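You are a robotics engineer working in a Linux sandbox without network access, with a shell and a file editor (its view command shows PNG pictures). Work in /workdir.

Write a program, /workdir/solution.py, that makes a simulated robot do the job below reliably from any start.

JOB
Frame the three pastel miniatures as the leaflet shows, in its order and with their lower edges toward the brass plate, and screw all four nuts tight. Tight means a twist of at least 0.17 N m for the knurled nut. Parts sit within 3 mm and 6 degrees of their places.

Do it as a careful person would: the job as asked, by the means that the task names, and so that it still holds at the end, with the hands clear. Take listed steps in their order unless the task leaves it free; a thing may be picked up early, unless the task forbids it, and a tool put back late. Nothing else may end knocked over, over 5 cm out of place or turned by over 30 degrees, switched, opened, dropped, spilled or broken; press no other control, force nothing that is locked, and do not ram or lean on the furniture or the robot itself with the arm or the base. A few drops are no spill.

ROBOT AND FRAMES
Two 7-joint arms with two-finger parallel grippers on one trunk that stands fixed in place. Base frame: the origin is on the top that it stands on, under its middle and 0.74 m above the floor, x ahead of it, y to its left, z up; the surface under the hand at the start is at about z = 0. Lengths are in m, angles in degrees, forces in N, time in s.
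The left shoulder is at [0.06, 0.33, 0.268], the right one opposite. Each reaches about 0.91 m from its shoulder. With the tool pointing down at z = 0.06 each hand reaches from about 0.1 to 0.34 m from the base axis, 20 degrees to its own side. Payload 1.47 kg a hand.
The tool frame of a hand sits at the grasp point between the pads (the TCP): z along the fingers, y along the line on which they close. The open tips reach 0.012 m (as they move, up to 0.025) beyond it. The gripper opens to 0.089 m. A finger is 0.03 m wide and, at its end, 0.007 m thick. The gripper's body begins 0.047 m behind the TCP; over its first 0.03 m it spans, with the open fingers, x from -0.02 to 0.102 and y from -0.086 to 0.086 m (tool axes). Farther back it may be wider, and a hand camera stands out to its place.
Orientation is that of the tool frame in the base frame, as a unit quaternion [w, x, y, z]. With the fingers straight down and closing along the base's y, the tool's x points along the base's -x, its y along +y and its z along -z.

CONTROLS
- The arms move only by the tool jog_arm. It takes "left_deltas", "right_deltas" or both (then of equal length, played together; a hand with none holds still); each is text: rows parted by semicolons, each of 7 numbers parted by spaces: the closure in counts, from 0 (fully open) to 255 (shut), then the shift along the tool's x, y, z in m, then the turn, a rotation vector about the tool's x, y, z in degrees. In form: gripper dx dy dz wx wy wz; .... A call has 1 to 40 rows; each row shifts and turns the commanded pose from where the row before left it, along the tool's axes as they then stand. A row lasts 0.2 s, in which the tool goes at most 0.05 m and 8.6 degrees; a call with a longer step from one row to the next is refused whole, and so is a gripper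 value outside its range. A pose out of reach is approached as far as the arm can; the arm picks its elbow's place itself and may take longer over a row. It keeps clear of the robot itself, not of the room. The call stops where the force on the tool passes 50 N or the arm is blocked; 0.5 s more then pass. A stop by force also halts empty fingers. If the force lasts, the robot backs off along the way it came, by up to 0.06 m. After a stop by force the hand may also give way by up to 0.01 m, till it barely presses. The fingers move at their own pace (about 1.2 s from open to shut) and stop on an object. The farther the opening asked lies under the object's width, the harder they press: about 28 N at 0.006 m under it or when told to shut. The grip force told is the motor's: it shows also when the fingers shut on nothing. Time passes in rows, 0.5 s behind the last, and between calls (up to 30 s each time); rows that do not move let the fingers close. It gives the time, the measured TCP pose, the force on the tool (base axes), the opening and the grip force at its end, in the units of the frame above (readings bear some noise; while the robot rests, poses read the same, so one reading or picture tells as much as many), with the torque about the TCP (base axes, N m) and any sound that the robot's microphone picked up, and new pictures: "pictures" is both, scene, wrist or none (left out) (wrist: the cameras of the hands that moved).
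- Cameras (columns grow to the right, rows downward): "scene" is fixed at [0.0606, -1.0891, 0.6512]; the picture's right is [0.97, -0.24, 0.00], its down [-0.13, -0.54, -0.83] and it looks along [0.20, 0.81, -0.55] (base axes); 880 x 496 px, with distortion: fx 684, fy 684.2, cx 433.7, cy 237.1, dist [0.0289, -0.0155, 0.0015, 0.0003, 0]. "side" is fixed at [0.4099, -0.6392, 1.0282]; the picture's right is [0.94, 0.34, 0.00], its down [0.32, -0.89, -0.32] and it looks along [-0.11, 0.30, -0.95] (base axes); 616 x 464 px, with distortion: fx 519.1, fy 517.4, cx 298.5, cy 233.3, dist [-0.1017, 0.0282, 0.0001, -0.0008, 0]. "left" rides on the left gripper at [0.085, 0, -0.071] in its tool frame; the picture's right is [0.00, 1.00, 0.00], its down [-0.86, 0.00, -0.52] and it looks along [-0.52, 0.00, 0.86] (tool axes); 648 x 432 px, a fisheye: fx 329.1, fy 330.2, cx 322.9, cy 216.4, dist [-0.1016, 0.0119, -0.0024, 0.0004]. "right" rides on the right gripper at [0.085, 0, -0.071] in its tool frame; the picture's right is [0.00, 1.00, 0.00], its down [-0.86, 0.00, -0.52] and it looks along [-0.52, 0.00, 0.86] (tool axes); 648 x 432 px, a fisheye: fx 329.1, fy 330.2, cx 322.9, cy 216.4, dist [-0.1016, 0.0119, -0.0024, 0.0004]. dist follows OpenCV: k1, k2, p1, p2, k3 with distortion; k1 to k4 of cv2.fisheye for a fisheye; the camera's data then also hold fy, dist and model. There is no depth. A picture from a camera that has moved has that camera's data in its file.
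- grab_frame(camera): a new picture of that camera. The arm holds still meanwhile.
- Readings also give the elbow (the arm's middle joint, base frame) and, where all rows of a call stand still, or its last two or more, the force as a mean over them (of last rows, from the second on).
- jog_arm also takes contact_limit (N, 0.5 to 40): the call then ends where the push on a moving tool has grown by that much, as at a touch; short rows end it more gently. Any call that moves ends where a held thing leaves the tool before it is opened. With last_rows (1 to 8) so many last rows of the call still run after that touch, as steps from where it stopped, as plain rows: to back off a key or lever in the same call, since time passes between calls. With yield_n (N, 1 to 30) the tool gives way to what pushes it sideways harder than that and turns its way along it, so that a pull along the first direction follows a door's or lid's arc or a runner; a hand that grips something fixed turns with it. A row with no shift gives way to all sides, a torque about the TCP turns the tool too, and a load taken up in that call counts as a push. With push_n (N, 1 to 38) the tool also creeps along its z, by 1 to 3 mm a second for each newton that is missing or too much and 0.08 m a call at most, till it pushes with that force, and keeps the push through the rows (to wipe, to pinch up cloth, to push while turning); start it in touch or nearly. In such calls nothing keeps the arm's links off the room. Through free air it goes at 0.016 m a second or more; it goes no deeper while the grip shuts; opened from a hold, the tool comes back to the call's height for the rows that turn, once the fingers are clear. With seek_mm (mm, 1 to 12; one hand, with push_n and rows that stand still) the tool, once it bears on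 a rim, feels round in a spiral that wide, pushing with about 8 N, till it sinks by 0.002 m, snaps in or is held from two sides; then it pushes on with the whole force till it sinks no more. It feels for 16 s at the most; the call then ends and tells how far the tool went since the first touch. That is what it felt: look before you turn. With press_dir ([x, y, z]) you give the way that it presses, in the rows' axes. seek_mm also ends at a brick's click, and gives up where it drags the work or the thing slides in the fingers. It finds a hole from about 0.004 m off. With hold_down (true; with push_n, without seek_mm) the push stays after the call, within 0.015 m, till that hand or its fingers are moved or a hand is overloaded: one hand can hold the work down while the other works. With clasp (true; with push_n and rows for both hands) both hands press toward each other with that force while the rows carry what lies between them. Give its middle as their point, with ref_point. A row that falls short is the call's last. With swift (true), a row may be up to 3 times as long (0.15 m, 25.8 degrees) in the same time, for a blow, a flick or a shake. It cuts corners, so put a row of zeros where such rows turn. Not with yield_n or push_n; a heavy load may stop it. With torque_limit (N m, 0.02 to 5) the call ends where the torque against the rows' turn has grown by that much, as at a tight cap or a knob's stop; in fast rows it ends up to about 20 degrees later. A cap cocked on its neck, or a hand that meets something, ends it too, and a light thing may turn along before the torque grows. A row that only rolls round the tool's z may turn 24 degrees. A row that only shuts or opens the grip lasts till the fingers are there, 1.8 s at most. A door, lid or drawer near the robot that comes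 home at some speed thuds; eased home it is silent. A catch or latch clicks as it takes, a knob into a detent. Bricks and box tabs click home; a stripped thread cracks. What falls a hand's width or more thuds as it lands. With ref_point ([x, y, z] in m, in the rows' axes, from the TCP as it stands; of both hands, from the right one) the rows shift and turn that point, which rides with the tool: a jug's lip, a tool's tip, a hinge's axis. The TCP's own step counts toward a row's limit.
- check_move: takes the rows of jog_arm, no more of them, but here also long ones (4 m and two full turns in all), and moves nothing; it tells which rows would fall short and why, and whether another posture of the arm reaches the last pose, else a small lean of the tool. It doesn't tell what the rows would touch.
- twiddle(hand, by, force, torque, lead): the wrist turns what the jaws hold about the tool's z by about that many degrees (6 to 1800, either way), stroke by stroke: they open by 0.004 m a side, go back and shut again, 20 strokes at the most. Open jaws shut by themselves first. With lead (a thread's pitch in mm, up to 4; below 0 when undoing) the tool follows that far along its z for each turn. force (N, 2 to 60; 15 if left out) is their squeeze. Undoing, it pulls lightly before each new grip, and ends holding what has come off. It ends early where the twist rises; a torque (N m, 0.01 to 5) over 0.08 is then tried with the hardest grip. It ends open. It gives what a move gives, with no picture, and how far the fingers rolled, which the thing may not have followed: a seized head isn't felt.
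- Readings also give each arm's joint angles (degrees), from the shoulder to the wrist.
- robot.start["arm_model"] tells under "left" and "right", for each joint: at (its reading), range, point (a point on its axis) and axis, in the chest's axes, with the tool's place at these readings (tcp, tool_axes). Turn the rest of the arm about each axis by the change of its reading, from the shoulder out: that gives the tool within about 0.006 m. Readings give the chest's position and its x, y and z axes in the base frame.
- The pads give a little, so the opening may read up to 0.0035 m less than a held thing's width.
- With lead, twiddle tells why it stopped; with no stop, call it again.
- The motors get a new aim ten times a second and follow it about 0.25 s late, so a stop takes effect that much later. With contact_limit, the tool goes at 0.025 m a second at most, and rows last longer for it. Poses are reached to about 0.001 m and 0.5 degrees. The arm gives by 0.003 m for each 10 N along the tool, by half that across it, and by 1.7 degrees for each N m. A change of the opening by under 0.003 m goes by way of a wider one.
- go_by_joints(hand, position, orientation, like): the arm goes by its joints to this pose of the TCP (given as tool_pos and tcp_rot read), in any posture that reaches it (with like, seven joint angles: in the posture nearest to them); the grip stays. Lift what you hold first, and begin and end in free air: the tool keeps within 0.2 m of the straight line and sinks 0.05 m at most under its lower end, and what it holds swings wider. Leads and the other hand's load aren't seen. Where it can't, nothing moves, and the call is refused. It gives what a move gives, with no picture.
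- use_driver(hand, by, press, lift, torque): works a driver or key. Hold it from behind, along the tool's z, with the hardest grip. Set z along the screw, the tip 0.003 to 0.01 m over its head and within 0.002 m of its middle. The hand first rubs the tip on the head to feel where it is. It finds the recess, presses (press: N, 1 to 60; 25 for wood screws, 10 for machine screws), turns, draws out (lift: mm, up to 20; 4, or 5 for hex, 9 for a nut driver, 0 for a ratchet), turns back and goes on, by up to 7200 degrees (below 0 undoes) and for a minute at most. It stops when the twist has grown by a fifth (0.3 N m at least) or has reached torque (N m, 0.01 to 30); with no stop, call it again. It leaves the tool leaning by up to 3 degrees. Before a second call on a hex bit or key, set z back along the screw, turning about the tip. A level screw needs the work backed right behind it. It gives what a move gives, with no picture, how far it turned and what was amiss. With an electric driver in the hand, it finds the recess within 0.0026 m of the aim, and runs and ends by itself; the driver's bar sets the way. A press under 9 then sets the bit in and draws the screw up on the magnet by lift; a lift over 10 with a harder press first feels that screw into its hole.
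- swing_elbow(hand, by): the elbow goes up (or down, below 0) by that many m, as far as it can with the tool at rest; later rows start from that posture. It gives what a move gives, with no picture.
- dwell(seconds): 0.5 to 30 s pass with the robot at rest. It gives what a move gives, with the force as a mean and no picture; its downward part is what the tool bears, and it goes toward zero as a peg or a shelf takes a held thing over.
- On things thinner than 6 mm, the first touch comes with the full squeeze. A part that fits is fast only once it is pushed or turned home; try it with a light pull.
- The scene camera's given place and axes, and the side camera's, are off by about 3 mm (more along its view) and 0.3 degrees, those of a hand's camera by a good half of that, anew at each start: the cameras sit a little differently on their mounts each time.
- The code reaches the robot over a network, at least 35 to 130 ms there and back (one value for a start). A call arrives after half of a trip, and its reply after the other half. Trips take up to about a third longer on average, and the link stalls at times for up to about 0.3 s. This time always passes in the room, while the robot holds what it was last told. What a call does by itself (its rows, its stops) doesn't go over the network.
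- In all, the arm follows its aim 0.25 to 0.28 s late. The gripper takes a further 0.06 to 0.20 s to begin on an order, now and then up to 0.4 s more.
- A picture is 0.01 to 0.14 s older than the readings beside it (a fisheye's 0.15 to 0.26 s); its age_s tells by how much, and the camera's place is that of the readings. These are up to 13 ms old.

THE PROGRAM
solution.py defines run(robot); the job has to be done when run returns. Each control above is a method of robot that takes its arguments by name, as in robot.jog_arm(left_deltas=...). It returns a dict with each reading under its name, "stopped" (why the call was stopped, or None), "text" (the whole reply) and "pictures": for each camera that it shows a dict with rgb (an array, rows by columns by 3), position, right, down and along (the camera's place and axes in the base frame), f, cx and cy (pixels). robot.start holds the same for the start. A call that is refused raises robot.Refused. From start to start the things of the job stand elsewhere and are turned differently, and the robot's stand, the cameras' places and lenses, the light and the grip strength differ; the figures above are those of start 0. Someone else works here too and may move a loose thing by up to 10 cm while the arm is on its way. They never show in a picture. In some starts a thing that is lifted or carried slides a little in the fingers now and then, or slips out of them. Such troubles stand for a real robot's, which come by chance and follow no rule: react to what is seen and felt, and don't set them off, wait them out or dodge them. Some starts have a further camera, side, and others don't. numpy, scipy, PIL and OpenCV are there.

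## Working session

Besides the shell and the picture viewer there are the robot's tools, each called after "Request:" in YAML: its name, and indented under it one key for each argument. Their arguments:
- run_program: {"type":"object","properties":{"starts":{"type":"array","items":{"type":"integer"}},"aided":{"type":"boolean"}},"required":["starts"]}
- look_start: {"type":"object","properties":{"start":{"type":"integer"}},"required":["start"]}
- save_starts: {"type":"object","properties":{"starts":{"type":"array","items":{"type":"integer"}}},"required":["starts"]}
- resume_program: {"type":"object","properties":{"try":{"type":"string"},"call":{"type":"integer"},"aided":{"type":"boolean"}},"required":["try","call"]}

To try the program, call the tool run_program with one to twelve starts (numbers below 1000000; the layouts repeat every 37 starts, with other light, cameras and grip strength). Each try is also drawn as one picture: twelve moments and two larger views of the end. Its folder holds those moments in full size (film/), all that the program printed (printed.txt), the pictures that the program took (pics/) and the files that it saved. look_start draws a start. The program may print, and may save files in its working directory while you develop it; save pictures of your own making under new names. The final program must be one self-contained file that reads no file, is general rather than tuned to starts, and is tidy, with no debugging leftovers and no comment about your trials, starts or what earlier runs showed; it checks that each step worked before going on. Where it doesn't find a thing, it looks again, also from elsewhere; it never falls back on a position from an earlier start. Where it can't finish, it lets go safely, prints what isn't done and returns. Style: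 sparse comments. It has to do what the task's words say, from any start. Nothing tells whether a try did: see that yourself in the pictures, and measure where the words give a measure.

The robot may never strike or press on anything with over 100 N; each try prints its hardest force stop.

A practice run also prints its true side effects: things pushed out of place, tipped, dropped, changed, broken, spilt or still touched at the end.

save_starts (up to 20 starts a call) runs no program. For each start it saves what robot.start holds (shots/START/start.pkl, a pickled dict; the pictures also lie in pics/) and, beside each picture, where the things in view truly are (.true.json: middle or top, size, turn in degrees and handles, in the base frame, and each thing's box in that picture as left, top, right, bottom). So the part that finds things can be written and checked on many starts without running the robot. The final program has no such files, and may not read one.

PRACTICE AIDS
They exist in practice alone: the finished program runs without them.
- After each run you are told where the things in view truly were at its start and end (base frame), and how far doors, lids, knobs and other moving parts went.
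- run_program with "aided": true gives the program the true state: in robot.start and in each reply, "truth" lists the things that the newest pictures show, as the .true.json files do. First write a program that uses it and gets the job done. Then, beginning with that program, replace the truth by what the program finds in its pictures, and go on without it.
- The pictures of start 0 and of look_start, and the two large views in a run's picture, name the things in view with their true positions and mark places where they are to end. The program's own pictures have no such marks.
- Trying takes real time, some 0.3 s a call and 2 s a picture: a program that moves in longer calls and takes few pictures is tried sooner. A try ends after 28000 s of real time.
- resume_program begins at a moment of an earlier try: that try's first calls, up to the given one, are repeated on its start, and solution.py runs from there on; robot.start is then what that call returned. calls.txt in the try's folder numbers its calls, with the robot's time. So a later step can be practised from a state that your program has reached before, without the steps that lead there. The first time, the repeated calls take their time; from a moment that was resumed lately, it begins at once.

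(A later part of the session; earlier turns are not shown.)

```bash
cd /workdir && cat dev/p6_hand.py dev/p7_bench.py
```

```text
# ---------------------------------------------------------------- one arm and its hand

class Hand:
    def __init__(self, robot, side, readings):
        self.robot, self.side, self.readings = robot, side, readings
        self.chain = Chain(robot.start["arm_model"][side],
                           pose(readings["chest position"], np.array(readings["chest axes"]).T))
        self.mount, self.aim, self.asked = MOUNT, self.pose, OPEN
        self.load = self.hold = self.waits = None
        self.parked = self.calibrated = False

    def read(self, name):
        return self.readings[f"{self.side}_{name}"]

    @property
    def pose(self):
        w, x, y, z = self.read("tcp_rot")
        return pose(self.read("tool_pos"), Rotation.from_quat([x, y, z, w]).as_matrix())

    @property
    def joints(self):
        return np.radians(self.read("joint angles"))

    @property
    def holds(self):
        return self.read("gripper_force") > 5 and self.read("opening") > self.asked + 0.0015

    def shape(self):
        """The hand and its load in the tool frame."""
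        balls = hand_balls(self.read("opening"))
        return np.vstack([balls, placed(self.hold, part_balls(self.load.kind))]) if self.load else balls

    def balls(self, opaque=False):
        shape = hand_balls(self.read("opening")) if opaque and self.load and self.load.kind == "pane" else self.shape()
        return np.vstack([self.chain.balls(self.joints)[1], placed(self.pose, shape)])

    def call(self, control, **arguments):
        try:
            reply = getattr(self.robot, control)(**arguments)
        except self.robot.Refused as refusal:
            raise Trouble(f"{control} was refused: {refusal}")
        self.readings.update(reply)
        if self.load and not self.holds:
            name, self.load, self.aim = self.load.name, None, self.pose
            raise Trouble(f"the {name} slipped out of the fingers")
        return reply

    def arrive(self, goal, reply):
        distance, angle = gap(goal, self.pose)
        if reply["stopped"] or distance > 0.005 or angle > 3:
            self.aim = self.pose
            raise Trouble(reply["stopped"] or f"the {self.side} hand fell short")
        self.aim = goal

    def rows(self, start, goal, opening, step):
        distance, angle = gap(start, goal)
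        n = int(max(1, np.ceil(distance / step), np.ceil(angle / min(8, 600 * step))))
        closure = int(np.clip(round((OPEN - opening) / 0.0003496), 0, 255))
        poses = [between(start, goal, i / n) for i in range(n + 1)]
        steps = [inv(a) @ b for a, b in zip(poses, poses[1:])]
        return [f"{closure} " + " ".join(f"{v:.6f}" for v in np.r_[s[:3, 3], np.degrees(rotvec(s[:3, :3]))])
                for s in steps]

    def follow(self, path, step=0.02):
        """Goes through pairs of tool pose and opening."""
        rows, start, self.parked = [], self.aim, False
        for goal, opening in path:
            rows += self.rows(start, goal, opening, step)
            start, self.asked = goal, opening
        for i in range(0, len(rows), 40):
            reply = self.call("jog_arm", **{f"{self.side}_deltas": "; ".join(rows[i:i + 40])})
            if reply["stopped"]:
                break
        self.arrive(start, reply)

    def move(self, *poses, step=0.02):
        self.follow([(T, self.asked) for T in poses], step)

    def feel(self, goal, force, step=0.002):
        """Goes toward the goal until something pushes back; tells how far short of it that was."""
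        way, self.parked = goal[:3, 3] - self.aim[:3, 3], False
        rows = self.rows(self.aim, goal, self.asked, max(step, np.linalg.norm(way) / 39))[:40]
        reply = self.call("jog_arm", contact_limit=force, **{f"{self.side}_deltas": "; ".join(rows)})
        if not reply["stopped"]:
            self.arrive(goal, reply)
            return 0.0
        short = float(np.clip((goal[:3, 3] - self.pose[:3, 3]) @ unit(way), 1e-6, np.linalg.norm(way)))
        self.aim = between(goal, self.aim, short / np.linalg.norm(way))
        return short

    def press(self, force, rows):
        """Pushes straight down, giving way to all sides, so that a part finds its own way onto a stud."""
        self.call("jog_arm", push_n=force, yield_n=1, press_dir=(-self.aim[2, :3]).tolist(),
                  **{f"{self.side}_deltas": "; ".join(self.rows(self.aim, self.aim, self.asked, 0.02) * rows)})
        self.aim = self.pose

    def strain(self):
        self.call("dwell", seconds=0.6)
        return np.r_[self.read("ft_force"), self.read("wrist_torque")]

    def open(self, opening, rows=1):
        if opening > self.asked:
            self.load = None
        self.follow([(self.aim, min(opening, OPEN))] * rows)

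    def swing(self, q, goal):
        x, y, z, w = Rotation.from_matrix(goal[:3, :3]).as_quat().tolist()
        self.parked = False
        self.arrive(goal, self.call("go_by_joints", hand=self.side, position=goal[:3, 3].tolist(),
                                    orientation=[w, x, y, z], like=np.degrees(q).tolist()))

    def look(self):
        self.call("dwell", seconds=0.5)
        view = View(self.robot.grab_frame(camera=self.side)["pictures"][self.side], self.pose @ self.mount)
        view.tool = self.pose
        view.blank(placed(self.pose, hand_balls(self.read("opening"))))
        return view


class Space:
    """What one arm has to keep clear of, and how it gets about in between."""

    def __init__(self, hand, balls, boxes):
        self.chain, self.boxes = hand.chain, boxes
        self.balls = np.vstack([MAST, balls])
        self.foot = hand.chain.balls(hand.joints)[1][:7]

    def tool_room(self, T, shape):
        balls = placed(T, shape)
        return min(room_to_boxes(balls, self.boxes), room_to_balls(balls, np.vstack([self.balls, self.foot])) - 0.01)

    def arm_room(self, q, shape, margin):
        T, links = self.chain.balls(q)
        hand = placed(T, shape)
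        return min(room_to_boxes(links[7:], self.boxes) - 0.015, room_to_boxes(hand, self.boxes) - margin,
                   room_to_balls(np.vstack([links[9:], hand]), self.balls) - 0.012,
                   room_to_balls(np.vstack([links[22:], hand]), links[:13]) - 0.012)

    def follow(self, q, poses):
        """The joint angles at each pose, when the arm goes on from q by small moves."""
        run = [q]
        for T in poses:
            run.append(self.chain.solve(T, run[-1]))
            if run[-1] is None or np.abs(run[-1] - run[-2]).max() > 0.8:
                return None
        return run

    def serves(self, q, poses, shape):
        run = self.follow(q, poses)
        return run is not None and all(self.arm_room(later, shape, -1) >= 0 for later in run[1:])

    def postures(self, poses, shape, margin=0.01):
        """Joint angles for the first pose from which the others follow by small moves."""
        if self.tool_room(poses[0], shape) >= margin:
            for seed in self.chain.seeds(poses[0]):
                q = self.chain.solve(poses[0], seed)
                if q is not None and self.arm_room(q, shape, margin) >= 0 and self.serves(q, poses[1:], shape):
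                    yield q

    def posture(self, poses, shape):
        return next(self.postures(poses, shape), None)

    def ease(self, q, poses):
        """The least room on such a run, counting the joints' distance from their stops too."""
        return min(min(self.arm_room(now, hand_balls(OPEN), -1), 0.2 * (now - self.chain.low).min(),
                       0.2 * (self.chain.high - now).min()) for now in self.follow(q, poses))

    def carry(self, q, start, poses, shape):
        """A run of tool poses that takes a load from start to the first pose, and the joint angles at its end."""
        if self.posture(poses, shape) is not None:
            slack = min(0, self.arm_room(q, shape, 0.008) - 0.002)
            for path in self.chain.arcs(start, poses[0]):
                run = self.follow(q, path)
                if (run and self.serves(run[-1], poses[1:], shape)
                        and all(self.arm_room(now, shape, 0.008) >= slack for now in run[1:])):
                    return path, run[-1]
        return None

    def route(self, start, end, shape):
        """Joint angles to go through, each leg a straight and nearly level run of the joints."""
        slack = min(0, self.arm_room(start, shape, 0.008) - 0.002)

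        def clear(a, b):
            n = int(np.abs(b - a).max() / 0.05) + 2
            return all(self.arm_room(a + (b - a) * s, shape, 0.008) >= slack
                       for s in sorted(np.arange(1, n) / n, key=lambda s: abs(s - 0.5)))

        def lifted(q, height):
            above = self.chain.solve(raised(self.chain.forward(q)[0], height), q)
            return q if above is None else above

        def detour(spread):
            return np.clip((start + end) / 2 + random.normal(0, spread, 7), self.chain.low, self.chain.high)

        random = np.random.default_rng(0)
        ways = itertools.chain([[]], ([lifted(start, h), lifted(end, h)] for h in (0.04, 0.1, 0.18)),
                               ([lifted(start, 0.06), detour(0.2 + 0.005 * i), lifted(end, 0.06)] for i in range(120)))
        for way in ways:
            stops = [start, *way, end]
            if all(clear(a, b) for a, b in zip(stops, stops[1:])):
                return [q for a, b in zip(stops, stops[1:]) for q in self.legs(a, b)]
        return None

    def legs(self, a, b):
        ends = [self.chain.forward(q)[0][:3, 3] for q in (a, b)]
        middle = self.chain.forward((a + b) / 2)[0][:3, 3]
        if (np.linalg.norm(middle - np.mean(ends, 0)) > 0.1 or middle[2] < min(ends[0][2], ends[1][2]) - 0.02):
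            return self.legs(a, (a + b) / 2) + self.legs((a + b) / 2, b)
        return [b] if np.abs(b - a).max() > 1e-6 else []


# ---------------------------------------------------------------- the bench: what is where

class Part:
    def __init__(self, kind, name, T=None):
        self.kind, self.name, self.T = kind, name, T
        self.seat = None

    def box(self, margin=0.0):
        return box(self.T, np.add(SIZE[self.kind], [2 * margin, 2 * margin, 0]))


class Bench:
    GAZE = unit([-0.26, 0, 0.966])

    def __init__(self, robot):
        self.robot = robot
        readings = dict(robot.start)
        self.left, self.right = self.hands = [Hand(robot, side, readings) for side in ("left", "right")]
        self.frame = self.board = self.leaflet = None
        self.parts = []

    def other(self, hand):
        return self.right if hand is self.left else self.left

    def fixtures(self):
        """The table and, once the board is known, what stands round it: rests, leaflet, wall, peg rail, shelf."""
        boxes = [block(np.eye(4), [-2, -2, -1], [2, 2, 0])]
        if self.board is not None:
            B, (x, y) = self.board, PANE_STAND
            boxes += [block(B, [*BOARD_MIDDLE - BOARD_HALF, -0.1], [*BOARD_MIDDLE + BOARD_HALF, BOARD_TOP]),
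                      *(box(B @ pose([x, y + side, REST_TOP]), (0.07, 0.01, 0.03)) for side in (-0.072, 0.072)),
                      self.leaflet_box(),
                      block(B, [-2, 0.32, 0], [2, 1, 2]), block(B, [-0.53, 0.23, 0.38], [0.13, 1, 0.52]),
                      block(B, [-2, 0.07, 0.7], [2, 1, 2])]
        return boxes

    def leaflet_box(self):
        if self.leaflet is None:
            return block(self.board @ pose([0, 0.105, 0.006], LEAFLET_SLOPE), [-0.285, -0.007, -0.3], [0.285, 0.31, 0])
        return block(self.leaflet @ pose(R=LEAFLET_SLOPE), [-0.213, -0.007, -0.3], [0.213, 0.3, 0.003])

    def frame_boxes(self):
        if self.frame is None:
            return []
        return [box(self.frame, SIZE["frame"])] + [
            box(self.frame @ pose([*stud, STUD_TOP - MAT_TOP]), (0.006, 0.006, STUD_TOP - MAT_TOP)) for stud in STUDS]

    def part_boxes(self, but=None):
        return [p.box(0 if p.seat is not None else 0.002) for p in self.parts if p.T is not None and p is not but]

    def off_board(self, points):
        """How far each point lies outside the board's two pairs of edges."""
        return np.abs(apply(inv(self.board), points)[..., :2] - BOARD_MIDDLE) - BOARD_HALF

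    def resting(self, kind, middle, yaw, slack=0.005):
        """The poses a part can have with its middle over this point: flat, or propped on an edge of the board."""
        w, l, t = SIZE[kind]
        R, off = rot(Z, yaw), self.off_board(middle)
        sides = np.sign(apply(inv(self.board), middle)[:2] - BOARD_MIDDLE)
        poses = [pose([*middle[:2], BOARD_TOP + t], R)] if off.max() < slack else []
        free = False
        for axis in (0, 1):
            out = sides[axis] * self.board[:3, axis]
            extent = w / 2 if kind == "nut" else (abs(out @ R[:, 0]) * w + abs(out @ R[:, 1]) * l) / 2
            free |= off[axis] > extent - slack
            if -slack < off[axis] < extent + slack and off[1 - axis] < extent:
                d = np.clip(off[axis] - (0.004 if kind == "nut" else 0.001), 0.001, extent)
                lean = np.arcsin(BOARD_TOP / (d + extent))
                tilted = rot(np.cross(Z, out), np.degrees(lean)) @ R
                height = BOARD_TOP - d * np.tan(lean) + t / 2 * np.cos(lean)
                poses.append(pose([*middle[:2], height] + tilted[:, 2] * t / 2, tilted))
        return poses + ([pose([*middle[:2], t], R)] if free or not poses else [])

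    def space(self, hand, but=None, alone=False):
        """What the hand must avoid; alone supposes the other arm has been parked."""
        other = self.other(hand)
        balls = other.chain.balls(self.parking(other)[0][1])[1] if alone else other.balls()
        return Space(hand, balls, self.fixtures() + self.frame_boxes() + self.part_boxes(but))

    def go(self, hand, *poses):
        """Takes the empty hand to the first pose, in a posture that also serves the others; tells if it got there."""
        space, shape = self.space(hand), hand.shape()
        for q in itertools.islice(space.postures(poses, shape), 4):
            route = space.route(hand.joints, q, shape)
            try:
                if route is not None:
                    for stop in route[:-1]:
                        hand.swing(stop, hand.chain.forward(stop)[0])
                    hand.swing(q, poses[0])
                    return True
            except Trouble:
                continue
        return False

    def carry(self, hand, *poses):
        found = self.space(hand).carry(hand.joints, hand.aim, poses, hand.shape())
        if found is None:
            raise Trouble(f"there is no way to carry the {hand.load.name}")
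        hand.move(*found[0], step=0.025)

    def parking(self, hand):
        """Tool poses and joint angles at which the hand can wait, those farthest from the frame first."""
        if hand.waits is None:
            space, middle = Space(hand, MAST, self.fixtures()), apply(self.board, [0.05, -0.1, 0])
            spots = [pose(hand.chain.shoulder * [1, 1, 0] + rot(Z, a) @ [0.45, 0, 0.28], downward(a))
                     for a in range(-120, 121, 10)]
            hand.waits = [(T, q) for T in sorted(spots, key=lambda T: -np.linalg.norm(T[:3, 3] - middle))
                          if abs(apply(inv(self.board), T[:3, 3])[0]) < 0.85
                          for q in itertools.islice(space.postures([T], hand_balls(OPEN), 0.08), 1)
                          if space.tool_room(T, hand_balls(OPEN)) > 0.08]
        return hand.waits

    def park(self, hand):
        if not hand.parked:
            if not any(self.go(hand, T) for T, _ in self.parking(hand)):
                raise Trouble(f"the {hand.side} hand has no place to wait")
            hand.parked = True

    def look(self, hand):
        view = hand.look()
        view.blank(np.vstack([MAST, self.other(hand).balls(opaque=True), hand.balls()[:26]]))
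        return view

    def gazes(self, hand, target, distance, yaws, leans=(0, 12, -12, 25, -25)):
        """Tool poses from which the camera has the target in the free half of its picture."""
        outward = (target - hand.chain.shoulder) * [1, 1, 0]
        for lean, yaw in itertools.product(leans, yaws):
            R = rot(np.cross(outward, Z), lean) @ downward(yaw)
            yield pose(target - R @ (hand.mount[:3, 3] + distance * self.GAZE), R)

    def look_at(self, hand, target, distance, yaws=None):
        if yaws is None:
            now, outward = heading(hand.aim[:3, 0]), heading(target - hand.chain.shoulder)
            yaws = sorted(outward + np.arange(-135, 136, 45), key=lambda yaw: abs(wrapped(yaw - now)))
        for T in self.gazes(hand, target, distance, yaws):
            if self.space(hand).tool_room(T, hand.shape()) > 0.025 and self.go(hand, T):
                return self.look(hand)
        return None

    def look_from(self, hand, eye, points):
        """A picture from this very place, with the points clear of the fingers."""
        across, now = np.cross(eye - hand.chain.shoulder, Z), heading(hand.aim[:3, 0])
        for lean, turn in itertools.product((0, 15, -15, 30), sorted(range(-180, 180, 30), key=abs)):
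            R = rot(across, lean) @ downward(now + turn)
            T = pose(eye - R @ hand.mount[:3, 3], R)
            x, y, z = apply(inv(T @ hand.mount), points).T
            if ((np.abs(x) < z) & (y > -0.62 * z) & (y < 0.16 * z)).all():
                if self.space(hand).tool_room(T, hand.shape()) > 0.02 and self.go(hand, T):
                    return self.look(hand)
        return None

    def by_reach(self, point):
        return sorted(self.hands, key=lambda hand: abs(np.linalg.norm((point - hand.chain.shoulder)[:2]) - 0.42))

    def find_frame(self):
        start = self.robot.start["pictures"]
        views = [View(start[name]) for name in sorted(start, key=lambda name: name not in ("left", "right"))]
        for view in views:
            view.blank(np.vstack([hand.balls() for hand in self.hands]))
        for view in views:
            likeness, T = spot_frame(view)
            if likeness > 0.6:
                T, support = fit_frame([view], T, radii=(6, 3))
                if support > 0.8:
                    self.frame, self.board = T, level(T, 0)
                    return
        raise Trouble("the frame is not in sight")

    def calibrate(self, hand):
        self.park(self.other(hand))
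        outward, views = heading(self.frame[:3, 3] - hand.chain.shoulder), []
        for turn, x, distance in ((-140, 0.05, 0.19), (-70, -0.05, 0.24), (0, 0, 0.17), (70, 0.05, 0.24),
                                  (140, -0.05, 0.19)):
            yaws = outward + turn * np.array([1, 0.8, 0.6])
            views.append(self.look_at(hand, apply(self.frame, [x, 0, 0]), distance, yaws))
        views = [view for view in views if view]
        frame, mount, support = fit_mount(views, self.frame, hand.mount)
        if len(views) < 3 or support < 0.75:
            raise Trouble("the frame could not be measured")
        self.frame, hand.mount, hand.calibrated = frame, mount, True
        return views

    def measure_leaflet(self, views):
        tries = [fit(views, self.board @ pose([x, 0.12, 0.006]), leaflet_outline, whiter_inside,
                     [0.01, 0.01, 0, 0, 0, 2], (16, 8, 4), faint=0.06) for x in np.linspace(-0.06, 0.06, 7)]
        T, support = max(tries, key=lambda t: t[1])
        if support > 0.75:
            self.leaflet = T
        return T, support
```

```bash
cd /workdir && cat dev/p8_handle.py dev/p9_job.py
```

```text
# ---------------------------------------------------------------- picking up and putting down

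class Grip:
    """A way to hold a part: the tool's pose in the part's frame and the width between the pads."""

    def __init__(self, kind, yaw, pitch, slide, height, corner):
        w, l, t = SIZE[kind]
        lengthwise = kind == "miniature" and yaw % 180 == 0
        self.width, self.pitch = l if lengthwise else w, pitch
        R = downward(yaw) @ rot(Y, pitch)
        tips = rot(Z, yaw) @ X * slide * (w if lengthwise else l) + (height - t) * Z
        tips += corner * np.sign(R[2, 0]) * R[:, 0] + (0.005 if abs(pitch) > 60 else 0) * R[:, 2]
        self.T = pose(tips - reach(self.width) * R[:, 2], R)
        self.cost = abs(pitch) / 15 + 6 * abs(slide) + 120 * height + 20 * corner + 0.8 * lengthwise
        # A steeply held nut is let go leaning, and settles by itself.
        self.lean = turned_about(-t / 2 * Z, R[:, 1], -np.sign(pitch) * np.clip(abs(pitch) - 45, 0, 35))


def all_grips(kind):
    yaws = {"miniature": (90, 270, 0, 180), "bar": (90, 270), "nut": range(0, 360, 15)}[kind]
    slides = (0,) if kind == "nut" else (0, 0.15, -0.15, 0.3, -0.3)
    ways = [way for way in itertools.product(yaws, range(-45, 46, 15), slides, (0.004, 0.0065), (0, 0.01))
            if way[1] or not way[4]]
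    if kind == "nut":
        ways += itertools.product(yaws, (60, -60, 75, -75, 90, -90), slides, (0.007, 0.011), (0,))
    return sorted((Grip(kind, *way) for way in ways), key=lambda grip: grip.cost)


GRIPS = {kind: all_grips(kind) for kind in ("miniature", "bar", "nut")}


def backed(T, distance):
    return T @ pose([0, 0, -distance])


def loaded_shape(kind, width, hold):
    return np.vstack([hand_balls(width), placed(hold, part_balls(kind))])


class Pick:
    def __init__(self, hand, grip, opening, grasp, exits):
        self.hand, self.grip, self.opening, self.grasp, self.exits = hand, grip, opening, grasp, exits
        self.hover, self.first, self.last = raised(backed(grasp, 0.05), 0.03), None, None


class Handler(Bench):
    CARRY, DROP = 0.08, 0.011

    def approach(self, part, hand, grip, space):
        """How the hand can come in for this grip and get the part out again, if there is room."""
        grasp = part.T @ grip.T
        if space.tool_room(grasp, hand_balls(grip.width)) < 0.001:
            return None
        for opening in np.minimum(grip.width + np.array([0.022, 0.013, 0.008]), OPEN):
            shape = hand_balls(opening)
            if all(space.tool_room(backed(grasp, back), shape) > 0.001 for back in (0, 0.012, 0.025, 0.05)):
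                break
        else:
            return None
        laden = loaded_shape(part.kind, grip.width, inv(grip.T))
        for aside in (0, 0.012, -0.012, 0.022, -0.022):
            out = raised(shifted(grasp, aside * self.board[:3, 0]), 0.005)
            if all(space.tool_room(raised(out, up), laden) > 0.002 for up in (0.004, 0.012, 0.02, 0.03, 0.045)):
                top = raised(out, self.CARRY + SIZE[part.kind][2] - part.T[2, 3])
                pick = Pick(hand, grip, opening, grasp, [raised(grasp, 0.005), out, top] if aside else [top])
                pick.first = space.posture([pick.hover, grasp, top], shape)
                if pick.first is not None:
                    pick.last = space.follow(pick.first, [grasp, top])[-1]
                    return pick
                break
        return None

    def delivery(self, part, hold, width, goals, space, q, drop=0.0):
        """The first goal, raised by drop at most, at which a hand that holds the part so has room to let go."""
        laden = loaded_shape(part.kind, width, hold)
        shape = loaded_shape(part.kind, width + 0.005, hold) if drop else hand_balls(width + 0.005)
        for goal in goals:
            for height in np.arange(0, drop + 1e-4, 0.0015):
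                T = raised(goal, height) @ inv(hold)
                if space.tool_room(T, shape) > 0.0005:
                    if space.carry(q, space.chain.forward(q)[0], [self.above(part, goal) @ inv(hold), T], laden):
                        return raised(goal, height)
                    break
        return None

    def above(self, part, goal):
        return raised(goal, self.CARRY + SIZE[part.kind][2] - goal[2, 3])

    def free_spots(self, part, hand):
        """Flat, open places within easy reach of this hand and of the one that works at the frame."""
        w, l, t = SIZE[part.kind]
        radius, main = np.hypot(w, l) / 2, self.by_reach(self.frame[:3, 3])[0]
        boxes = self.fixtures()[2:] + self.frame_boxes() + self.part_boxes(part)
        points = sheet(self.board @ pose([0.1, -0.16, 0]), 0.42, 0.22, 0.02).reshape(-1, 3)
        off = self.off_board(points).max(1)
        points[:, 2] = np.where(off < 0, BOARD_TOP, 0) + t
        spans = [np.linalg.norm((points - h.chain.shoulder)[:, :2], axis=1) for h in (main, hand)]
        good = (np.abs(off) > radius + 0.006) & (spans[0] > 0.27) & (spans[0] < 0.66) & (spans[1] > 0.25)
        spots = []
        for point, span in zip(points[good], np.abs(np.array(spans) - 0.44).max(0)[good]):
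            ball = np.array([[*point, radius]])
            room = min(room_to_boxes(ball, boxes), room_to_balls(ball, MAST) - 0.06)
            if room > 0.008:
                spots.append((span - 4 * min(room, 0.035), point))
        return [pose(point, rot(Z, yaw)) for _, point in sorted(spots, key=lambda s: s[0])[:40:4]
                for yaw in range(0, 360, 45)]

    def picks(self, part, seats):
        """Ways to pick the part up, with whether it can go straight to a seat or must be laid down first."""
        main = self.by_reach(self.frame[:3, 3])[0]
        spaces = {hand: self.space(hand, part, alone=True) for hand in self.hands}
        if part.kind != "nut" or tilt_of(part.T) < 5:
            for grip in GRIPS[part.kind]:
                if grip.cost > 3 or (part.kind == "nut" and grip.pitch):
                    continue
                pick = self.approach(part, main, grip, spaces[main])
                if pick and self.delivery(part, inv(grip.T), grip.width, seats, spaces[main], pick.last) is not None:
                    yield pick, True
        spots = {hand: self.free_spots(part, hand) for hand in self.hands}
        for grip, hand in itertools.product(GRIPS[part.kind], self.by_reach(part.T[:3, 3])):
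            pick = self.approach(part, hand, grip, spaces[hand])
            if pick and self.delivery(part, inv(grip.T), grip.width, [T @ grip.lean for T in spots[hand]],
                                      spaces[hand], pick.last, self.DROP) is not None:
                yield pick, False

    def seats(self, part):
        """Where the part may go, as the frame now lies; turned copies where its symmetry allows."""
        t = SIZE[part.kind][2]
        if part.kind == "miniature":
            places = [pose([WINDOW_X[ORDER.index(part.name)], WINDOW_Y, t - WINDOW_DEPTH])]
        elif part.kind == "bar":
            places = [pose([x, 0, t], rot(Z, yaw)) for x in (STUDS[0, 0], STUDS[1, 0]) for yaw in (0, 180)]
        else:
            places = [pose([*stud, t + STUD_TOP - MAT_TOP], rot(Z, yaw)) for stud in STUDS for yaw in range(0, 360, 45)]
        taken = [p.seat[:2, 3] for p in self.parts if p.kind == part.kind and p.seat is not None and p is not part]
        return [self.frame @ T for T in places if all(np.linalg.norm(T[:2, 3] - at) > 0.02 for at in taken)]

    def reach_for(self, part):
        """Brings a hand over the part; tells how it will take it, and whether it can then go straight to a seat."""
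        for pick, direct in itertools.islice(self.picks(part, self.seats(part)), 12):
            self.park(self.other(pick.hand))
            pick.hand.open(pick.opening)
            if self.go(pick.hand, pick.hover, pick.grasp, pick.exits[-1]):
                return pick, direct
        raise Trouble(f"no hand can get at the {part.name}")

    def sidestep(self, hand):
        space, shape = self.space(hand), hand.shape()
        for side in (0.05, -0.05, 0.025, -0.025):
            T = raised(hand.aim @ pose([0, side, 0]), 0.01)
            q = hand.chain.solve(T, hand.joints)
            if q is not None and space.arm_room(q, shape, 0.012) > 0:
                return hand.move(T, step=0.04)

    def take(self, part):
        for _ in range(3):
            pick, direct = self.reach_for(part)
            hand, expected = pick.hand, part.T
            views = [self.look(hand)]
            self.sidestep(hand)
            views.append(self.look(hand))
            self.locate(part, views)
            distance, angle = gap(expected, part.T)
            pick = self.approach(part, hand, pick.grip, self.space(hand, part))
            if not pick or distance > 0.03 or angle > 12:
                continue
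            hand.move(pick.hover, backed(pick.grasp, 0.05), backed(pick.grasp, 0.028), step=0.03)
            expected = part.T
            self.locate(part, [self.look(hand)], views)
            distance, angle = gap(expected, part.T)
            if distance < 0.003 and angle < 6:
                break
            hand.move(pick.hover, step=0.03)
        else:
            raise Trouble(f"the {part.name} does not stay where it was seen")
        hand.follow([(backed(part.T @ pick.grip.T, 0.026), pick.opening)])
        if hand.feel(part.T @ pick.grip.T, 4) > 0.002:
            raise Trouble(f"the fingers met something on their way to the {part.name}")
        hand.open(pick.grip.width - 0.01, rows=3)
        if not hand.holds or abs(hand.read("opening") - pick.grip.width + 0.001) > 0.003:
            raise Trouble(f"the fingers did not close on the {part.name}")
        hand.load, hand.hold = part, inv(hand.aim) @ part.T
        part.last, part.T, part.seat = part.T, None, None
        hand.move(raised(hand.aim, 0.004), *pick.exits, step=0.012)
        return hand, pick.grip, direct

    def gauge(self, hand, view):
        """Measures how the part lies between the pads, where it may have slid and turned."""
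        part, hold = hand.load, hand.hold
        pivot = pose(apply(hold, [0, 0, -SIZE[part.kind][2] / 2]))
        outline, best = outline_at(inv(pivot) @ hold, OUTLINES[part.kind]), (view.tool @ pivot, 0.0)
        for x, z, pitch in sorted(itertools.product((0, 0.006, -0.006, 0.012, -0.012), (0, 0.005), (0, 0.2, -0.2)),
                                  key=lambda slide: abs(slide[0]) + abs(slide[1]) + abs(slide[2]) / 30):
            start = view.tool @ pivot @ twist([x, 0, z, 0, pitch, 0])
            best = max(best, fit([view], start, outline, other_colour, [0.004, 0.0005, 0.002, 0.5, 5, 0.5], (12, 6, 3)),
                       key=lambda found: found[1])
            if best[1] > 0.8:
                break
        if best[1] < 0.6:
            raise Trouble(f"the {part.name} cannot be made out in the fingers")
        hand.hold = inv(view.tool) @ best[0] @ inv(pivot) @ hold

    def let_go(self, hand, by):
        part, T = hand.load, hand.pose @ hand.hold
        hand.open(hand.read("opening") + by, rows=2)
        part.T = T
        hand.move(backed(hand.aim, 0.02), raised(backed(hand.aim, 0.03), 0.055), step=0.02)

    def lay_down(self, hand, grip):
        part = hand.load
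        spots = [T @ grip.lean for T in self.free_spots(part, hand)]
        goal = self.delivery(part, hand.hold, grip.width, spots, self.space(hand), hand.joints, self.DROP)
        if goal is None:
            raise Trouble(f"there is no place to lay the {part.name} down")
        self.carry(hand, self.above(part, goal) @ inv(hand.hold), goal @ inv(hand.hold))
        self.gauge(hand, self.look(hand))
        T = goal @ inv(hand.hold)
        hand.move(raised(T, 0.012), step=0.025)
        hand.feel(raised(T, -0.002), 3)
        self.let_go(hand, 0.012)
        middle = apply(part.T, [0, 0, -SIZE[part.kind][2] / 2])
        part.T = self.resting(part.kind, middle, heading(part.T[:3, 0]))[0]

    def line_up(self, hand, grip, entry):
        """Brings the held part to just above where it enters its seat; gives the seat in the frame's axes."""
        part = hand.load
        goal = self.delivery(part, hand.hold, grip.width, self.seats(part), self.space(hand), hand.joints)
        if goal is None:
            raise Trouble(f"the {part.name} cannot reach its seat")
        seat = inv(self.frame) @ goal
        self.carry(hand, self.above(part, goal) @ inv(hand.hold), goal @ inv(hand.hold))
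        for height in (0.012, 0.004):
            view = self.look(hand)
            self.gauge(hand, view)
            self.check_frame([view])
            hand.move(raised(self.frame @ seat, entry + height) @ inv(hand.hold), step=0.015)
        return seat

    def check_frame(self, views):
        hiders = [p.box(0.001) for p in self.parts if p.seat is not None and p.kind != "pane"]
        hiders += [box(raised(h.pose @ h.hold, 0.001), np.add(SIZE[h.load.kind], 0.002)) for h in self.hands
                   if h.load and h.load.kind != "pane"]
        T, support = fit_frame(views, self.frame, hiders + self.frame_boxes()[1:], (6, 3, 3))
        if support < 0.6:
            raise Trouble("the frame is not where it was")
        self.frame = T
        for part in self.parts:
            if part.seat is not None:
                part.T = T @ part.seat
        return support

    def insert(self, hand, grip):
        part = hand.load
        entry = WINDOW_DEPTH if part.kind == "miniature" else STUD_TOP - MAT_TOP
        for _ in range(3):
            seat = self.line_up(hand, grip, entry)
            goal = self.frame @ seat @ inv(hand.hold)
            hand.feel(raised(goal, -0.003), 6)
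            if part.kind == "bar" and hand.pose[2, 3] - goal[2, 3] > 0.0018:
                hand.press(6, 18)
            if hand.pose[2, 3] - goal[2, 3] < 0.0018:
                break
            hand.move(self.above(part, self.frame @ seat) @ inv(hand.hold), step=0.01)
        else:
            raise Trouble(f"the {part.name} does not go into its seat")
        hand.move(raised(hand.aim, 0.0005))
        self.let_go(hand, 0.007 if part.kind == "miniature" else 0.005)
        part.seat = seat


# ---------------------------------------------------------------- the pane

class EdgeGrip:
    """Holds the pane by its near edge, one finger under it, skewed so that the wrist keeps clear of the robot.

    The lower finger's deeper side crosses that edge at x, with its tip in by depth."""
    WIDE, SHUT = 0.056, SIZE["pane"][2]

    def __init__(self, skew, side, x, depth):
        self.skew, self.side, self.x, self.depth = skew, side, x, depth
        ahead = rot(Z, -skew) @ Y
        self.R = from_axes(np.cross(-side * Z, ahead), -side * Z, ahead)
        self.T = self.tool(np.eye(4), 0, self.SHUT, depth)

    @classmethod
    def planned(cls, skew, shift):
        side, slant = np.sign(skew), np.radians(skew)
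        return cls(skew, side, shift - side * 0.015 / np.cos(slant), 0.021 + 0.015 * abs(np.tan(slant)))

    def as_held(self, hold):
        tool = inv(hold)
        tip = apply(tool, [-0.015, 0, reach(self.SHUT)])
        depth = (tip[1] + SIZE["pane"][1] / 2) / tool[1, 2]
        return EdgeGrip(90 - heading(tool[:3, 2]), self.side, tip[0] - depth * tool[0, 2], depth)

    def tool(self, pane, dip, opening, depth):
        edge = pose([self.x, -SIZE["pane"][1] / 2, -self.SHUT], rot(np.cross(Z, self.R[:, 2]), dip) @ self.R)
        return pane @ edge @ pose([0.015, -self.side * opening / 2, depth - reach(opening)])

    def path(self, pane, hinge, keys):
        """Tool poses and openings through keys of the pane's tilt, the fingers' dip, opening and depth."""
        keys = np.array(keys, float)
        steps = [np.linspace(a, b, 2 + int(np.max(np.abs(b - a) / [1.5, 2, 0.004, 0.002])))[1:]
                 for a, b in zip(keys, keys[1:])]
        return [(self.tool(tipped(pane, hinge, tilt), dip, opening, depth), opening)
                for tilt, dip, opening, depth in np.vstack([keys[:1], *steps])]

    def lift(self, pane):
        return self.path(pane, 0.035, [(0, 26, self.WIDE, self.depth), (5, 17, self.WIDE, self.depth),
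                                       (15, 0, self.WIDE, self.depth), (15, 0, 0.012, self.depth)])

    def taking(self, pane):
        outside, lift = self.tool(pane, 26, self.WIDE, -0.012), self.lift(pane)
        return [raised(outside, 0.04), outside, lift[0][0], lift[-1][0], raised(lift[-1][0], 0.08)]

    def putting(self, seat):
        down = self.lowering(seat)
        return [over_studs(seat, 0.06) @ self.T, down[0][0], down[-1][0], backed(down[-1][0], 0.04)]

    def lowering(self, seat):
        return self.path(seat, 0.058, [(TILT, 0, self.SHUT, self.depth), (TILT, 6, 0.016, self.depth),
                                       (TILT - 0.5, 14, 0.036, self.depth - 0.004), (8, 20, 0.052, 0.016),
                                       (0, 27, 0.052, 0.009)])


TILT = 12
PANE_SEAT = pose([0, 0, SIZE["bar"][2] + SIZE["pane"][2]])


def tipped(pane, hinge, tilt):
    """The pane with its near edge raised about a line on its underside."""
    return pane @ turned_about([0, hinge, -SIZE["pane"][2]], X, -tilt)


def over_studs(seat, height):
    """The tipped pane with its far holes straight over their studs."""
    T, hole = tipped(seat, 0.058, TILT), [0, STUDS[1, 1], -SIZE["pane"][2] / 2]
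    return shifted(T, (apply(seat, hole) - apply(T, hole)) * [1, 1, 0] + height * Z)


class Framer(Handler):
    def pane_plan(self, pane):
        """The hand and edge grip with the most room to take the pane and lay it on the studs; the pane as it faces them."""
        plans, seat = [], self.frame @ PANE_SEAT
        for shift in (0, 0.012, -0.012, 0.025, -0.025):
            for hand, turn, skew in itertools.product(self.hands, (0, 180), (10, 20, 28, 35, -10, -20, -28, -35)):
                grip, space = EdgeGrip.planned(skew, shift), self.space(hand, pane, alone=True)
                T, wide = pane.T @ pose(R=rot(Z, turn)), hand_balls(grip.WIDE)
                take, put = grip.taking(T), grip.putting(seat)
                if min(space.tool_room(at, wide) for at in take[1:3]) < 0.002:
                    continue
                first = space.posture(take, wide)
                found = first is not None and space.carry(space.follow(first, take)[-1], take[-1], put,
                                                          loaded_shape("pane", grip.SHUT, inv(grip.T)))
                if found:
                    room = min(space.ease(first, take), space.ease(found[1], put), 0.025)
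                    plans.append((room - 0.0005 * len(found[0]) - abs(skew) / 9000, hand, grip, T))
            if plans and max(plan[0] for plan in plans) > 0.008:
                break
        if not plans:
            raise Trouble("no hand can take the pane to the frame")
        return max(plans, key=lambda plan: plan[0])[1:]

    def take_pane(self, pane):
        hand, grip, pane.T = self.pane_plan(pane)
        self.park(self.other(hand))
        hand.open(grip.WIDE)
        _, outside, under, *_ = poses = grip.taking(pane.T)
        if not self.go(hand, *poses):
            raise Trouble("the hand has no way to the pane")
        hand.move(raised(outside, -0.003))
        if hand.feel(raised(under, -0.003), 4) > 0.002:
            raise Trouble("the finger met something on its way under the pane")
        hand.follow(grip.lift(pane.T))
        hand.open(0, rows=3)
        if not hand.holds:
            raise Trouble("the fingers did not close on the pane")
        hand.load, hand.hold, pane.T = pane, inv(grip.T) @ pose([0, 0.008, 0]), None
        hand.move(poses[-1], step=0.012)
        return hand, grip

    def fit_pane(self, views, guess, doubt):
        """Finds the pane by those of its edges that do not show against the frame."""
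        solid = np.vstack([rectangle(0, 0, 0.1312, 0.0612, z)[:, 0] for z in (-0.015, 0)]
                          + [rectangle(0, 0, 0.129, 0.059, SIZE["bar"][2])[:, 0]])
        views, best = [view.without(apply(self.frame, solid)) for view in views], (guess, 0.0)
        for off in sorted(itertools.product((0, 1, -1), (0, 1, -1, 2, -2), (0, 1, -1)), key=np.linalg.norm):
            start = guess @ pose([0.006 * off[0], 0.006 * off[1], 0], rot(Z, 3 * off[2]))
            best = max(best, fit(views, start, pane_outline, veiled_inside, doubt, (12, 6, 3), faint=0.04),
                       key=lambda found: found[1])
            if best[1] > 0.7:
                break
        return best

    def watch_pane(self, hand):
        """The other hand measures the held pane and the frame in the same pictures, from over each far corner."""
        T, watcher, views = hand.pose @ hand.hold, self.other(hand), []
        for side in sorted((1, -1), key=lambda side: np.linalg.norm(apply(T, side * X) - watcher.aim[:3, 3])):
            corner = apply(T, [[0.13 * side, 0.06, 0], [0.13 * side, 0.02, 0], [0.09 * side, 0.06, 0]])
            tries = (self.look_from(watcher, apply(self.frame, [x * side, 0.015, 0.18]), corner)
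                     for x in (0.085, 0.04, 0, -0.04))
            views += itertools.islice(filter(None, tries), 1)
        self.check_frame(views)
        T, support = self.fit_pane(views, T, [0.01, 0.01, 0.002, 1.5, 1, 5])
        say('watch',len(views),support,err(T,hand.pose@hand.hold),T[:3,3],heading(T[:3,0]),self.frame[:3,3],heading(self.frame[:3,0])); tell('pane','back')
        if support < 0.5:
            raise Trouble("the pane cannot be made out in the fingers")
        hand.hold = inv(hand.pose) @ T

    def hook_pane(self, hand, seat):
        """Lets the far holes down on their studs; tells whether both went on."""
        hand.move(over_studs(seat, 0.015) @ inv(hand.hold))
        free = hand.strain()
        for _ in range(4):
            short = hand.feel(over_studs(seat, 0.001) @ inv(hand.hold), 4)
            push = hand.strain() - free
            say('short',short,push,push[3:] @ seat[:3, 1])
            if push[2] > 2.5 or abs(push[3:] @ seat[:3, 1]) > 0.22:
                return False
            if short < 0.001:
                return True
        return False

    def lay_pane(self, hand, grip):
        pane = hand.load
        self.carry(hand, *grip.putting(self.frame @ PANE_SEAT))
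        hand.move(over_studs(self.frame @ PANE_SEAT, 0.028) @ inv(hand.hold), step=0.015)
        self.watch_pane(hand)
        for aside in (0, 0, -0.001, 0.001, -0.002, 0.002):
            hand.move(over_studs(self.frame @ PANE_SEAT, 0.017) @ inv(hand.hold), step=0.015)
            self.watch_pane(hand)
            self.park(self.other(hand))
            seat = self.frame @ PANE_SEAT @ pose([0, aside, 0])
            checkpoint('pane lined up',skew=grip.skew)
            if self.hook_pane(hand, seat):
                break
        else:
            raise Trouble("the pane does not go onto the studs")
        down = grip.as_held(hand.hold).lowering(seat)
        hand.load = None
        hand.follow(down)
        hand.move(backed(hand.aim, 0.04), raised(backed(hand.aim, 0.05), 0.04), step=0.01)
        pane.T, pane.seat = seat, PANE_SEAT

    def touch(self, point, force):
        """How far above this point on the frame the shut fingers first meet something."""
        hand, point = self.by_reach(self.frame[:3, 3])[0], apply(self.frame, point)
        self.park(self.other(hand))
        hand.open(0.002)
        outward = heading(point - hand.chain.shoulder)
        for turn in (0, 90, -90, 180):
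            T = pose(point + reach(0.002) * Z, downward(outward + turn))
            if self.go(hand, raised(T, 0.04), T):
                hand.move(raised(T, 0.018))
                hand.feel(raised(T, -0.004), force)
                return hand, hand.pose[2, 3] - T[2, 3]
        raise Trouble("no hand can get over the frame")
```

```bash
cd /workdir && cat dev/dbg.py dev/aid.py dev/e8.py dev/lib.py dev/mk.sh dev/lg.sh
```

```text
# ================================================================ development harness (not in the final file)
import pickle as _pk, time as _time, sys as _sys, traceback as _tb, builtins as _b
np.set_printoptions(precision=4, suppress=True, linewidth=220)
_log = open('log.txt', 'w'); _LOG = []; _TRUTH = {}; _T0 = _time.time(); _BENCH = []
def say(*a):
    _log.write(' '.join(str(x) for x in a) + '\n'); _log.flush()
def print(*a):
    say('PRINT', *a); _b.print(*a)
def _where(n=4):
    return '<'.join(f.name for f in _tb.extract_stack()[::-1][2:2+n] if not f.name.startswith('_'))
_N = [0]
class _Counted:
    def __init__(s, robot): s.r, s.Refused, s.start = robot, robot.Refused, dict(robot.start)
    def __getattr__(s, n):
        def f(**kw):
            r = getattr(s.r, n)(**kw); _N[0] += 1; return r
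        return f
def checkpoint(tag, **extra):
    b = _BENCH[0]
    st = dict(bench={k: v for k, v in vars(b).items() if k not in ('robot', 'left', 'right', 'hands')}, n=_N[0], extra=extra, arm_model=b.robot.start['arm_model'],
              hands=[{k: v for k, v in vars(h).items() if k not in ('robot', 'readings', 'chain', 'load', 'waits')} for h in b.hands],
              loads=[b.parts.index(h.load) if h.load else None for h in b.hands])
    st['bench']['parts'] = [vars(p) for p in b.parts]
    _pk.dump(st, open('state_%d.pkl' % _N[0], 'wb')); say('CHECKPOINT', _N[0], tag)
def restore(robot, cls, path):
    st = _pk.load(open('/workdir/runs/' + path, 'rb')); robot.start = dict(robot.start); robot.start['arm_model'] = st['arm_model']
    b = cls(robot); _N[0] = st['n']; vars(b).update(st['bench']); b.parts = []
    for d in st['bench']['parts']:
        b.parts.append(Part(d['kind'], d['name'])); vars(b.parts[-1]).update(d)
    for h, d, l in zip(b.hands, st['hands'], st['loads']):
        vars(h).update(d); h.load = None if l is None else b.parts[l]
    return b, st['extra']
_call0 = Hand.call
def _call(self, control, **kw):
    try:
        r = _call0(self, control, **kw)
    except Trouble as e:
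        say('   !!', self.side[0], control, str(e)[:200], _where(), 'o', self.read('opening'), self.pose[:3, 3]); raise
    if control != 'dwell':
        extra = {k: v for k, v in r.items() if not k.startswith(('left_', 'right_', 'chest', 'text', 'time', 'truth', 'pictures', 'stopped', 'left joints', 'right joints'))}
        st = r['stopped'] or ''
        say('   ', self.side[0], control[:3], '#%d %.0fs' % (_N[0], r['time']), self.pose[:3, 3], 'o%.4f' % self.read('opening'), 'F', self.read('ft_force'),
            np.round(np.degrees(self.joints)).astype(int) if control[:2] == 'go' else '', 'TOUCH' if 'changed by as much' in st else st[:150], extra or '', _where())
    return r
Hand.call = _call
_look0 = Hand.look
def _look(self):
    got = {}
    robot = self.robot
    class Tap:
        Refused = robot.Refused
        def __getattr__(s, n): return getattr(robot, n)
        def grab_frame(s, **kw):
            got['r'] = robot.grab_frame(**kw); return got['r']
    self.robot = Tap()
    try: v = _look0(self)
    finally: self.robot = robot
    p = dict(got['r']['pictures'][self.side]); p['rgb'] = cv2.imencode('.png', np.ascontiguousarray(p['rgb']))[1]
    tr = got['r'].get('truth'); tr = tr.get('things') if isinstance(tr, dict) else tr
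    if tr: _TRUTH['now'] = tr
    b = _BENCH[0] if _BENCH else None
    v.n = len(_LOG)
    rec = dict(n=len(_LOG), tag=_where(6), side=self.side, T=self.pose, mount=self.mount, opening=self.read('opening'), pic=p, truth=tr, time=self.readings['time'],
               load=self.load and self.load.name, hold=self.hold, frame=b and b.frame, board=b and b.board,
               parts=b and [(q.kind, q.name, q.T, q.seat is not None) for q in b.parts],
               robot=b and np.vstack([MAST, b.other(self).balls(True), self.balls()[:26]]))
    _LOG.append(rec['n'])
    with open('log.pkl', 'ab') as f: _pk.dump(rec, f)
    say('    view', rec['n'], self.side[0], rec['tag'])
    return v
Hand.look = _look
_init0 = Bench.__init__
def _init(self, robot):
    _init0(self, _Counted(robot)); _BENCH[:] = [self]
Bench.__init__ = _init
def err(A,B):
    D=inv(B)@A; return np.r_[D[:3,3]*1000,np.degrees(rotvec(D[:3,:3]))].round(2)
def tell(*words):
    say('   TRUTH',[(t['name'][:7],t['centre'],t['yaw'],t['tilt']) for t in _TRUTH.get('now',[]) if any(w in t['name'] for w in words)])
def truth_pose(b,t):
    n=t['name'].split()[0]; name={'spacer':'bar','knurled':'nut'}.get(n,n); kind=kind_of(name); c=np.array(t['centre']); h=SIZE[kind][2]
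    if t['tilt']>80:
        R=rot(Z,t['yaw'])@rot(X,90); R=R if R[:,2]@b.board[:3,1]<0 else R@rot(X,180)
        return name,pose(c+R[:,2]*h/2,R)
    H=b.resting(kind,c,t['yaw'])
    return name,min(H,key=lambda T:abs(tilt_of(T)-t['tilt'])+1000*abs((T[:3,3]-T[:3,2]*h/2)[2]-c[2]))
def truth_parts(b):
    return [truth_pose(b,t) for t in _TRUTH['now'] if t['name'].split()[0] in ORDER+('spacer','knurled')]

def _locate(self,part,views,earlier=()):
    T,su=fit(list(views)+list(earlier),part.T,OUTLINES[part.kind],other_colour,[0.004,0.004,0.001,2,2,4] if tilt_of(part.T)>3 else [0.004,0.004,0,0,0,4],(10,5,3))
    say('   locate',part.name,'%.2f'%su,gap(T,part.T))
    if su<0.6:
        c=[T for n,T in truth_parts(self) if n==part.name]
        if not c: raise Trouble('gone')
        T=min(c,key=lambda T:gap(T,part.T)[0])
    part.T=T
Handler.locate=_locate
def run(robot):
    b = Framer(robot); b.find_frame()
    pane=Part('pane','pane',b.board@pose([*PANE_STAND,0.042],rot(Z,-90))); b.parts.append(pane)
    hands = b.by_reach(b.frame[:3,3])[::-1]
    spots = [apply(b.board,[x,y,0]) for x in (-0.3,0,0.3) for y in (-0.05,-0.26)]
    for h in hands:
        V=b.calibrate(h); b.board=level(b.frame,0); pane.T=b.board@pose([*PANE_STAND,0.042],rot(Z,-90))
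        if b.leaflet is None: T,su=b.measure_leaflet(V)
        for p in spots:
            if b.by_reach(p)[0] is h:
                b.look_at(h,p,0.3)
                for n,T in truth_parts(b):
                    if all(gap(T,q.T)[0]>0.01 for q in b.parts): b.parts.append(Part(kind_of(n),n,T))
    say(len(b.parts),'parts'); checkpoint('surveyed')
    for kind in ('miniature','bar'):
        for p in [p for p in b.parts if p.kind==kind]:
            for attempt in range(3):
                try:
                    say('PART',p.name,p.T[:3,3],'tilt %.0f'%tilt_of(p.T))
                    hand,grip,direct=b.take(p); say('took',hand.side,grip.pitch,'%.1f'%grip.cost,direct)
                    if direct:
                        say('inserted, short',b.insert(hand,grip)); b.look(hand); break
                    b.lay_down(hand,grip); b.look(hand)
                except Trouble as e:
                    say('TROUBLE',e)
                    for h in b.hands:
                        if not h.parked: h.open(h.read('opening')+0.01); h.move(raised(h.aim,0.06))
                    if p.T is None: p.T=p.last
    checkpoint('bars done')
    hand,grip=b.take_pane(pane); say('pane',hand.side,grip.skew); checkpoint('pane held',skew=grip.skew)
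    b.lay_pane(hand,grip); b.look(b.other(hand)); tell('pane','back'); checkpoint('pane laid')
import pickle,sys,os,glob,time,json
sys.path.insert(0,'/workdir/dev')
from mont import mont
exec(''.join(open(f).read() for f in sorted(glob.glob('/workdir/dev/p[0-9]_*.py'))))
np.set_printoptions(precision=3,suppress=True,linewidth=200)
def records(run):
    out=[]
    with open(glob.glob(f'/workdir/runs/{run}/log.pkl')[0],'rb') as f:
        while True:
            try: out.append(pickle.load(f))
            except EOFError: return out
def mkview(r,mount=None):
    p=dict(r['pic']); p['rgb']=cv2.imdecode(p['rgb'],1)
    v=View(p,r['T']@(r['mount'] if mount is None else mount)); v.tool=r['T']; v.n=r['n']
    v.blank(placed(r['T'],hand_balls(r['opening'])))
    if r.get('robot') is not None: v.blank(r['robot'])
    return v
def bgr(im): return np.clip(im,0,255).astype(np.uint8)[...,::-1].copy()
def show(run,idx,cols=3,scale=1,out='/workdir/v/a.png',mask=False):
    R=records(run); ims=[]
    for i in idx:
        v=mkview(R[i]); im=v.rgb.copy()
        if mask: im[v.usable==0]+=(60,0,0)
        ims.append(bgr(im))
    mont(ims,cols,out,scale,list(idx))
def overlay(v,items,centre,size=0.09,px=420,gamma=0.6):
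    """crop of a view round a 3D point, with outlines drawn"""
    c=v.project(centre); d=np.linalg.norm(centre-v.eye); half=min(size/d*v.focal[0]*0.6,260); k=px/2/half
    M=np.array([[k,0,px/2-k*c[0]],[0,k,px/2-k*c[1]]])
    im=cv2.warpAffine(bgr(255*(v.rgb/255)**gamma),M,(px,px),flags=cv2.INTER_CUBIC)
    for T,outline,col in items:
        e=outline(apply(inv(T),v.eye)); p=v.project(apply(T,e[:,0])); ok=v.shows(p)
        for q in (p[ok]@M[:,:2].T+M[:,2]): cv2.circle(im,(int(q[0]*8),int(q[1]*8)),8,col,-1,cv2.LINE_AA,3)
    return im
def err(A,B):
    D=inv(B)@A; return np.r_[D[:3,3]*1000,np.degrees(rotvec(D[:3,:3]))]
class _B(Bench):
    def __init__(s,r): s.board=r['board']; s.frame=r['frame']
exec(open('/workdir/dev/aid.py').read().split('def truth_parts')[0])
def rec_truth(r):
    b=_B(r); return [truth_pose(b,t) for t in r['truth'] if t['name'].split()[0] in ORDER+('spacer','knurled')]
def shape_fit(sets,make,p0,doubt,contrast=other_colour,free=(0,1,5),faint=0.1,rounds=4):
    """sets: [(views,T)]; make(p)->outline with fixed point count; returns p"""
    p=np.array(p0,float); sets=[list(s) for s in sets]
    for it in range(rounds):
        A=np.zeros((len(p),len(p))); g=np.zeros(len(p)); rs=[]
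        for s in sets:
            views,T=s; T,su=fit(views,T,make(p),contrast,doubt,(4,3),faint=faint); s[1]=T
            if su<0.6: continue
            Js=[];ys=[];ws=[]
            for v in views:
                eye=apply(inv(T),v.eye); e0=make(p)(eye); f=find_edges(v,T,make(p),contrast,3,())
                if f is None: continue
                P0=apply(T,e0[:,0]); idx=np.array([np.argmin(np.abs(P0-q).sum(1)) for q in f[0]])
                D=[]
                for k in range(len(p)):
                    e1=make(p+np.eye(len(p))[k]*1e-7)(eye)
                    D.append((((apply(T,e1[:,0])-P0)/1e-7)[idx]*f[1]).sum(1) if len(e1)==len(e0) else np.zeros(len(idx)))
                off,tr=pick_edges(f[2],f[3],f[4],np.zeros(len(idx)),0.8,faint)
                Js.append(np.c_[motion_rows(f[0],f[1],T)[:,list(free)],np.array(D).T]); ys.append(off); ws.append(tr/(1+(off/0.7)**2)**2)
            J=np.vstack(Js); y=np.concatenate(ys); w=np.concatenate(ws); H=J.T@(w[:,None]*J)+np.eye(J.shape[1])*1e-3; b=J.T@(w*y); n=len(free)
            K=H[n:,:n]@np.linalg.inv(H[:n,:n]); A+=H[n:,n:]-K@H[:n,n:]; g+=b[n:]-K@b[:n]; rs.append(np.sqrt((w*y*y).sum()/w.sum()))
        p=p+np.linalg.solve(A+np.eye(len(p))*1e5,g); print(len(rs),'rms %.3f'%np.mean(rs),p*1000)
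    return p,sets
def take_sets(runs):
    out=[]
    for run in runs:
        R=records(run)
        for i,r in enumerate(R[:-3]):
            if R[i+3]['load'] and all('take' in x['tag'] and not x['load'] for x in R[i:i+3]):
                name=R[i+3]['load']; T=min((T for n,T in rec_truth(R[i+2]) if n==name),key=lambda T:np.linalg.norm(T[:3,3]-R[i+2]['T'][:3,3]))
                out.append((run,i,name,[mkview(x) for x in R[i:i+3]],T))
    return out
cd /workdir/dev; cat p[0-9]_*.py dbg.py "$@" > ../solution.py; cd ..; python3 -m py_compile solution.py
# lg.sh run pattern before after
grep -m${5:-1} -B$3 -A$4 -- "$2" /workdir/runs/$1/log.txt | sed -E "s/\{\"(left|right) joints allow[^}]*\}//; s/ +/ /g; s/<run<<module>|<run//; s/np.float64//g; s/([0-9]\.[0-9]{4})[0-9]+/\1/g" | cut -c1-${W:-200}
```

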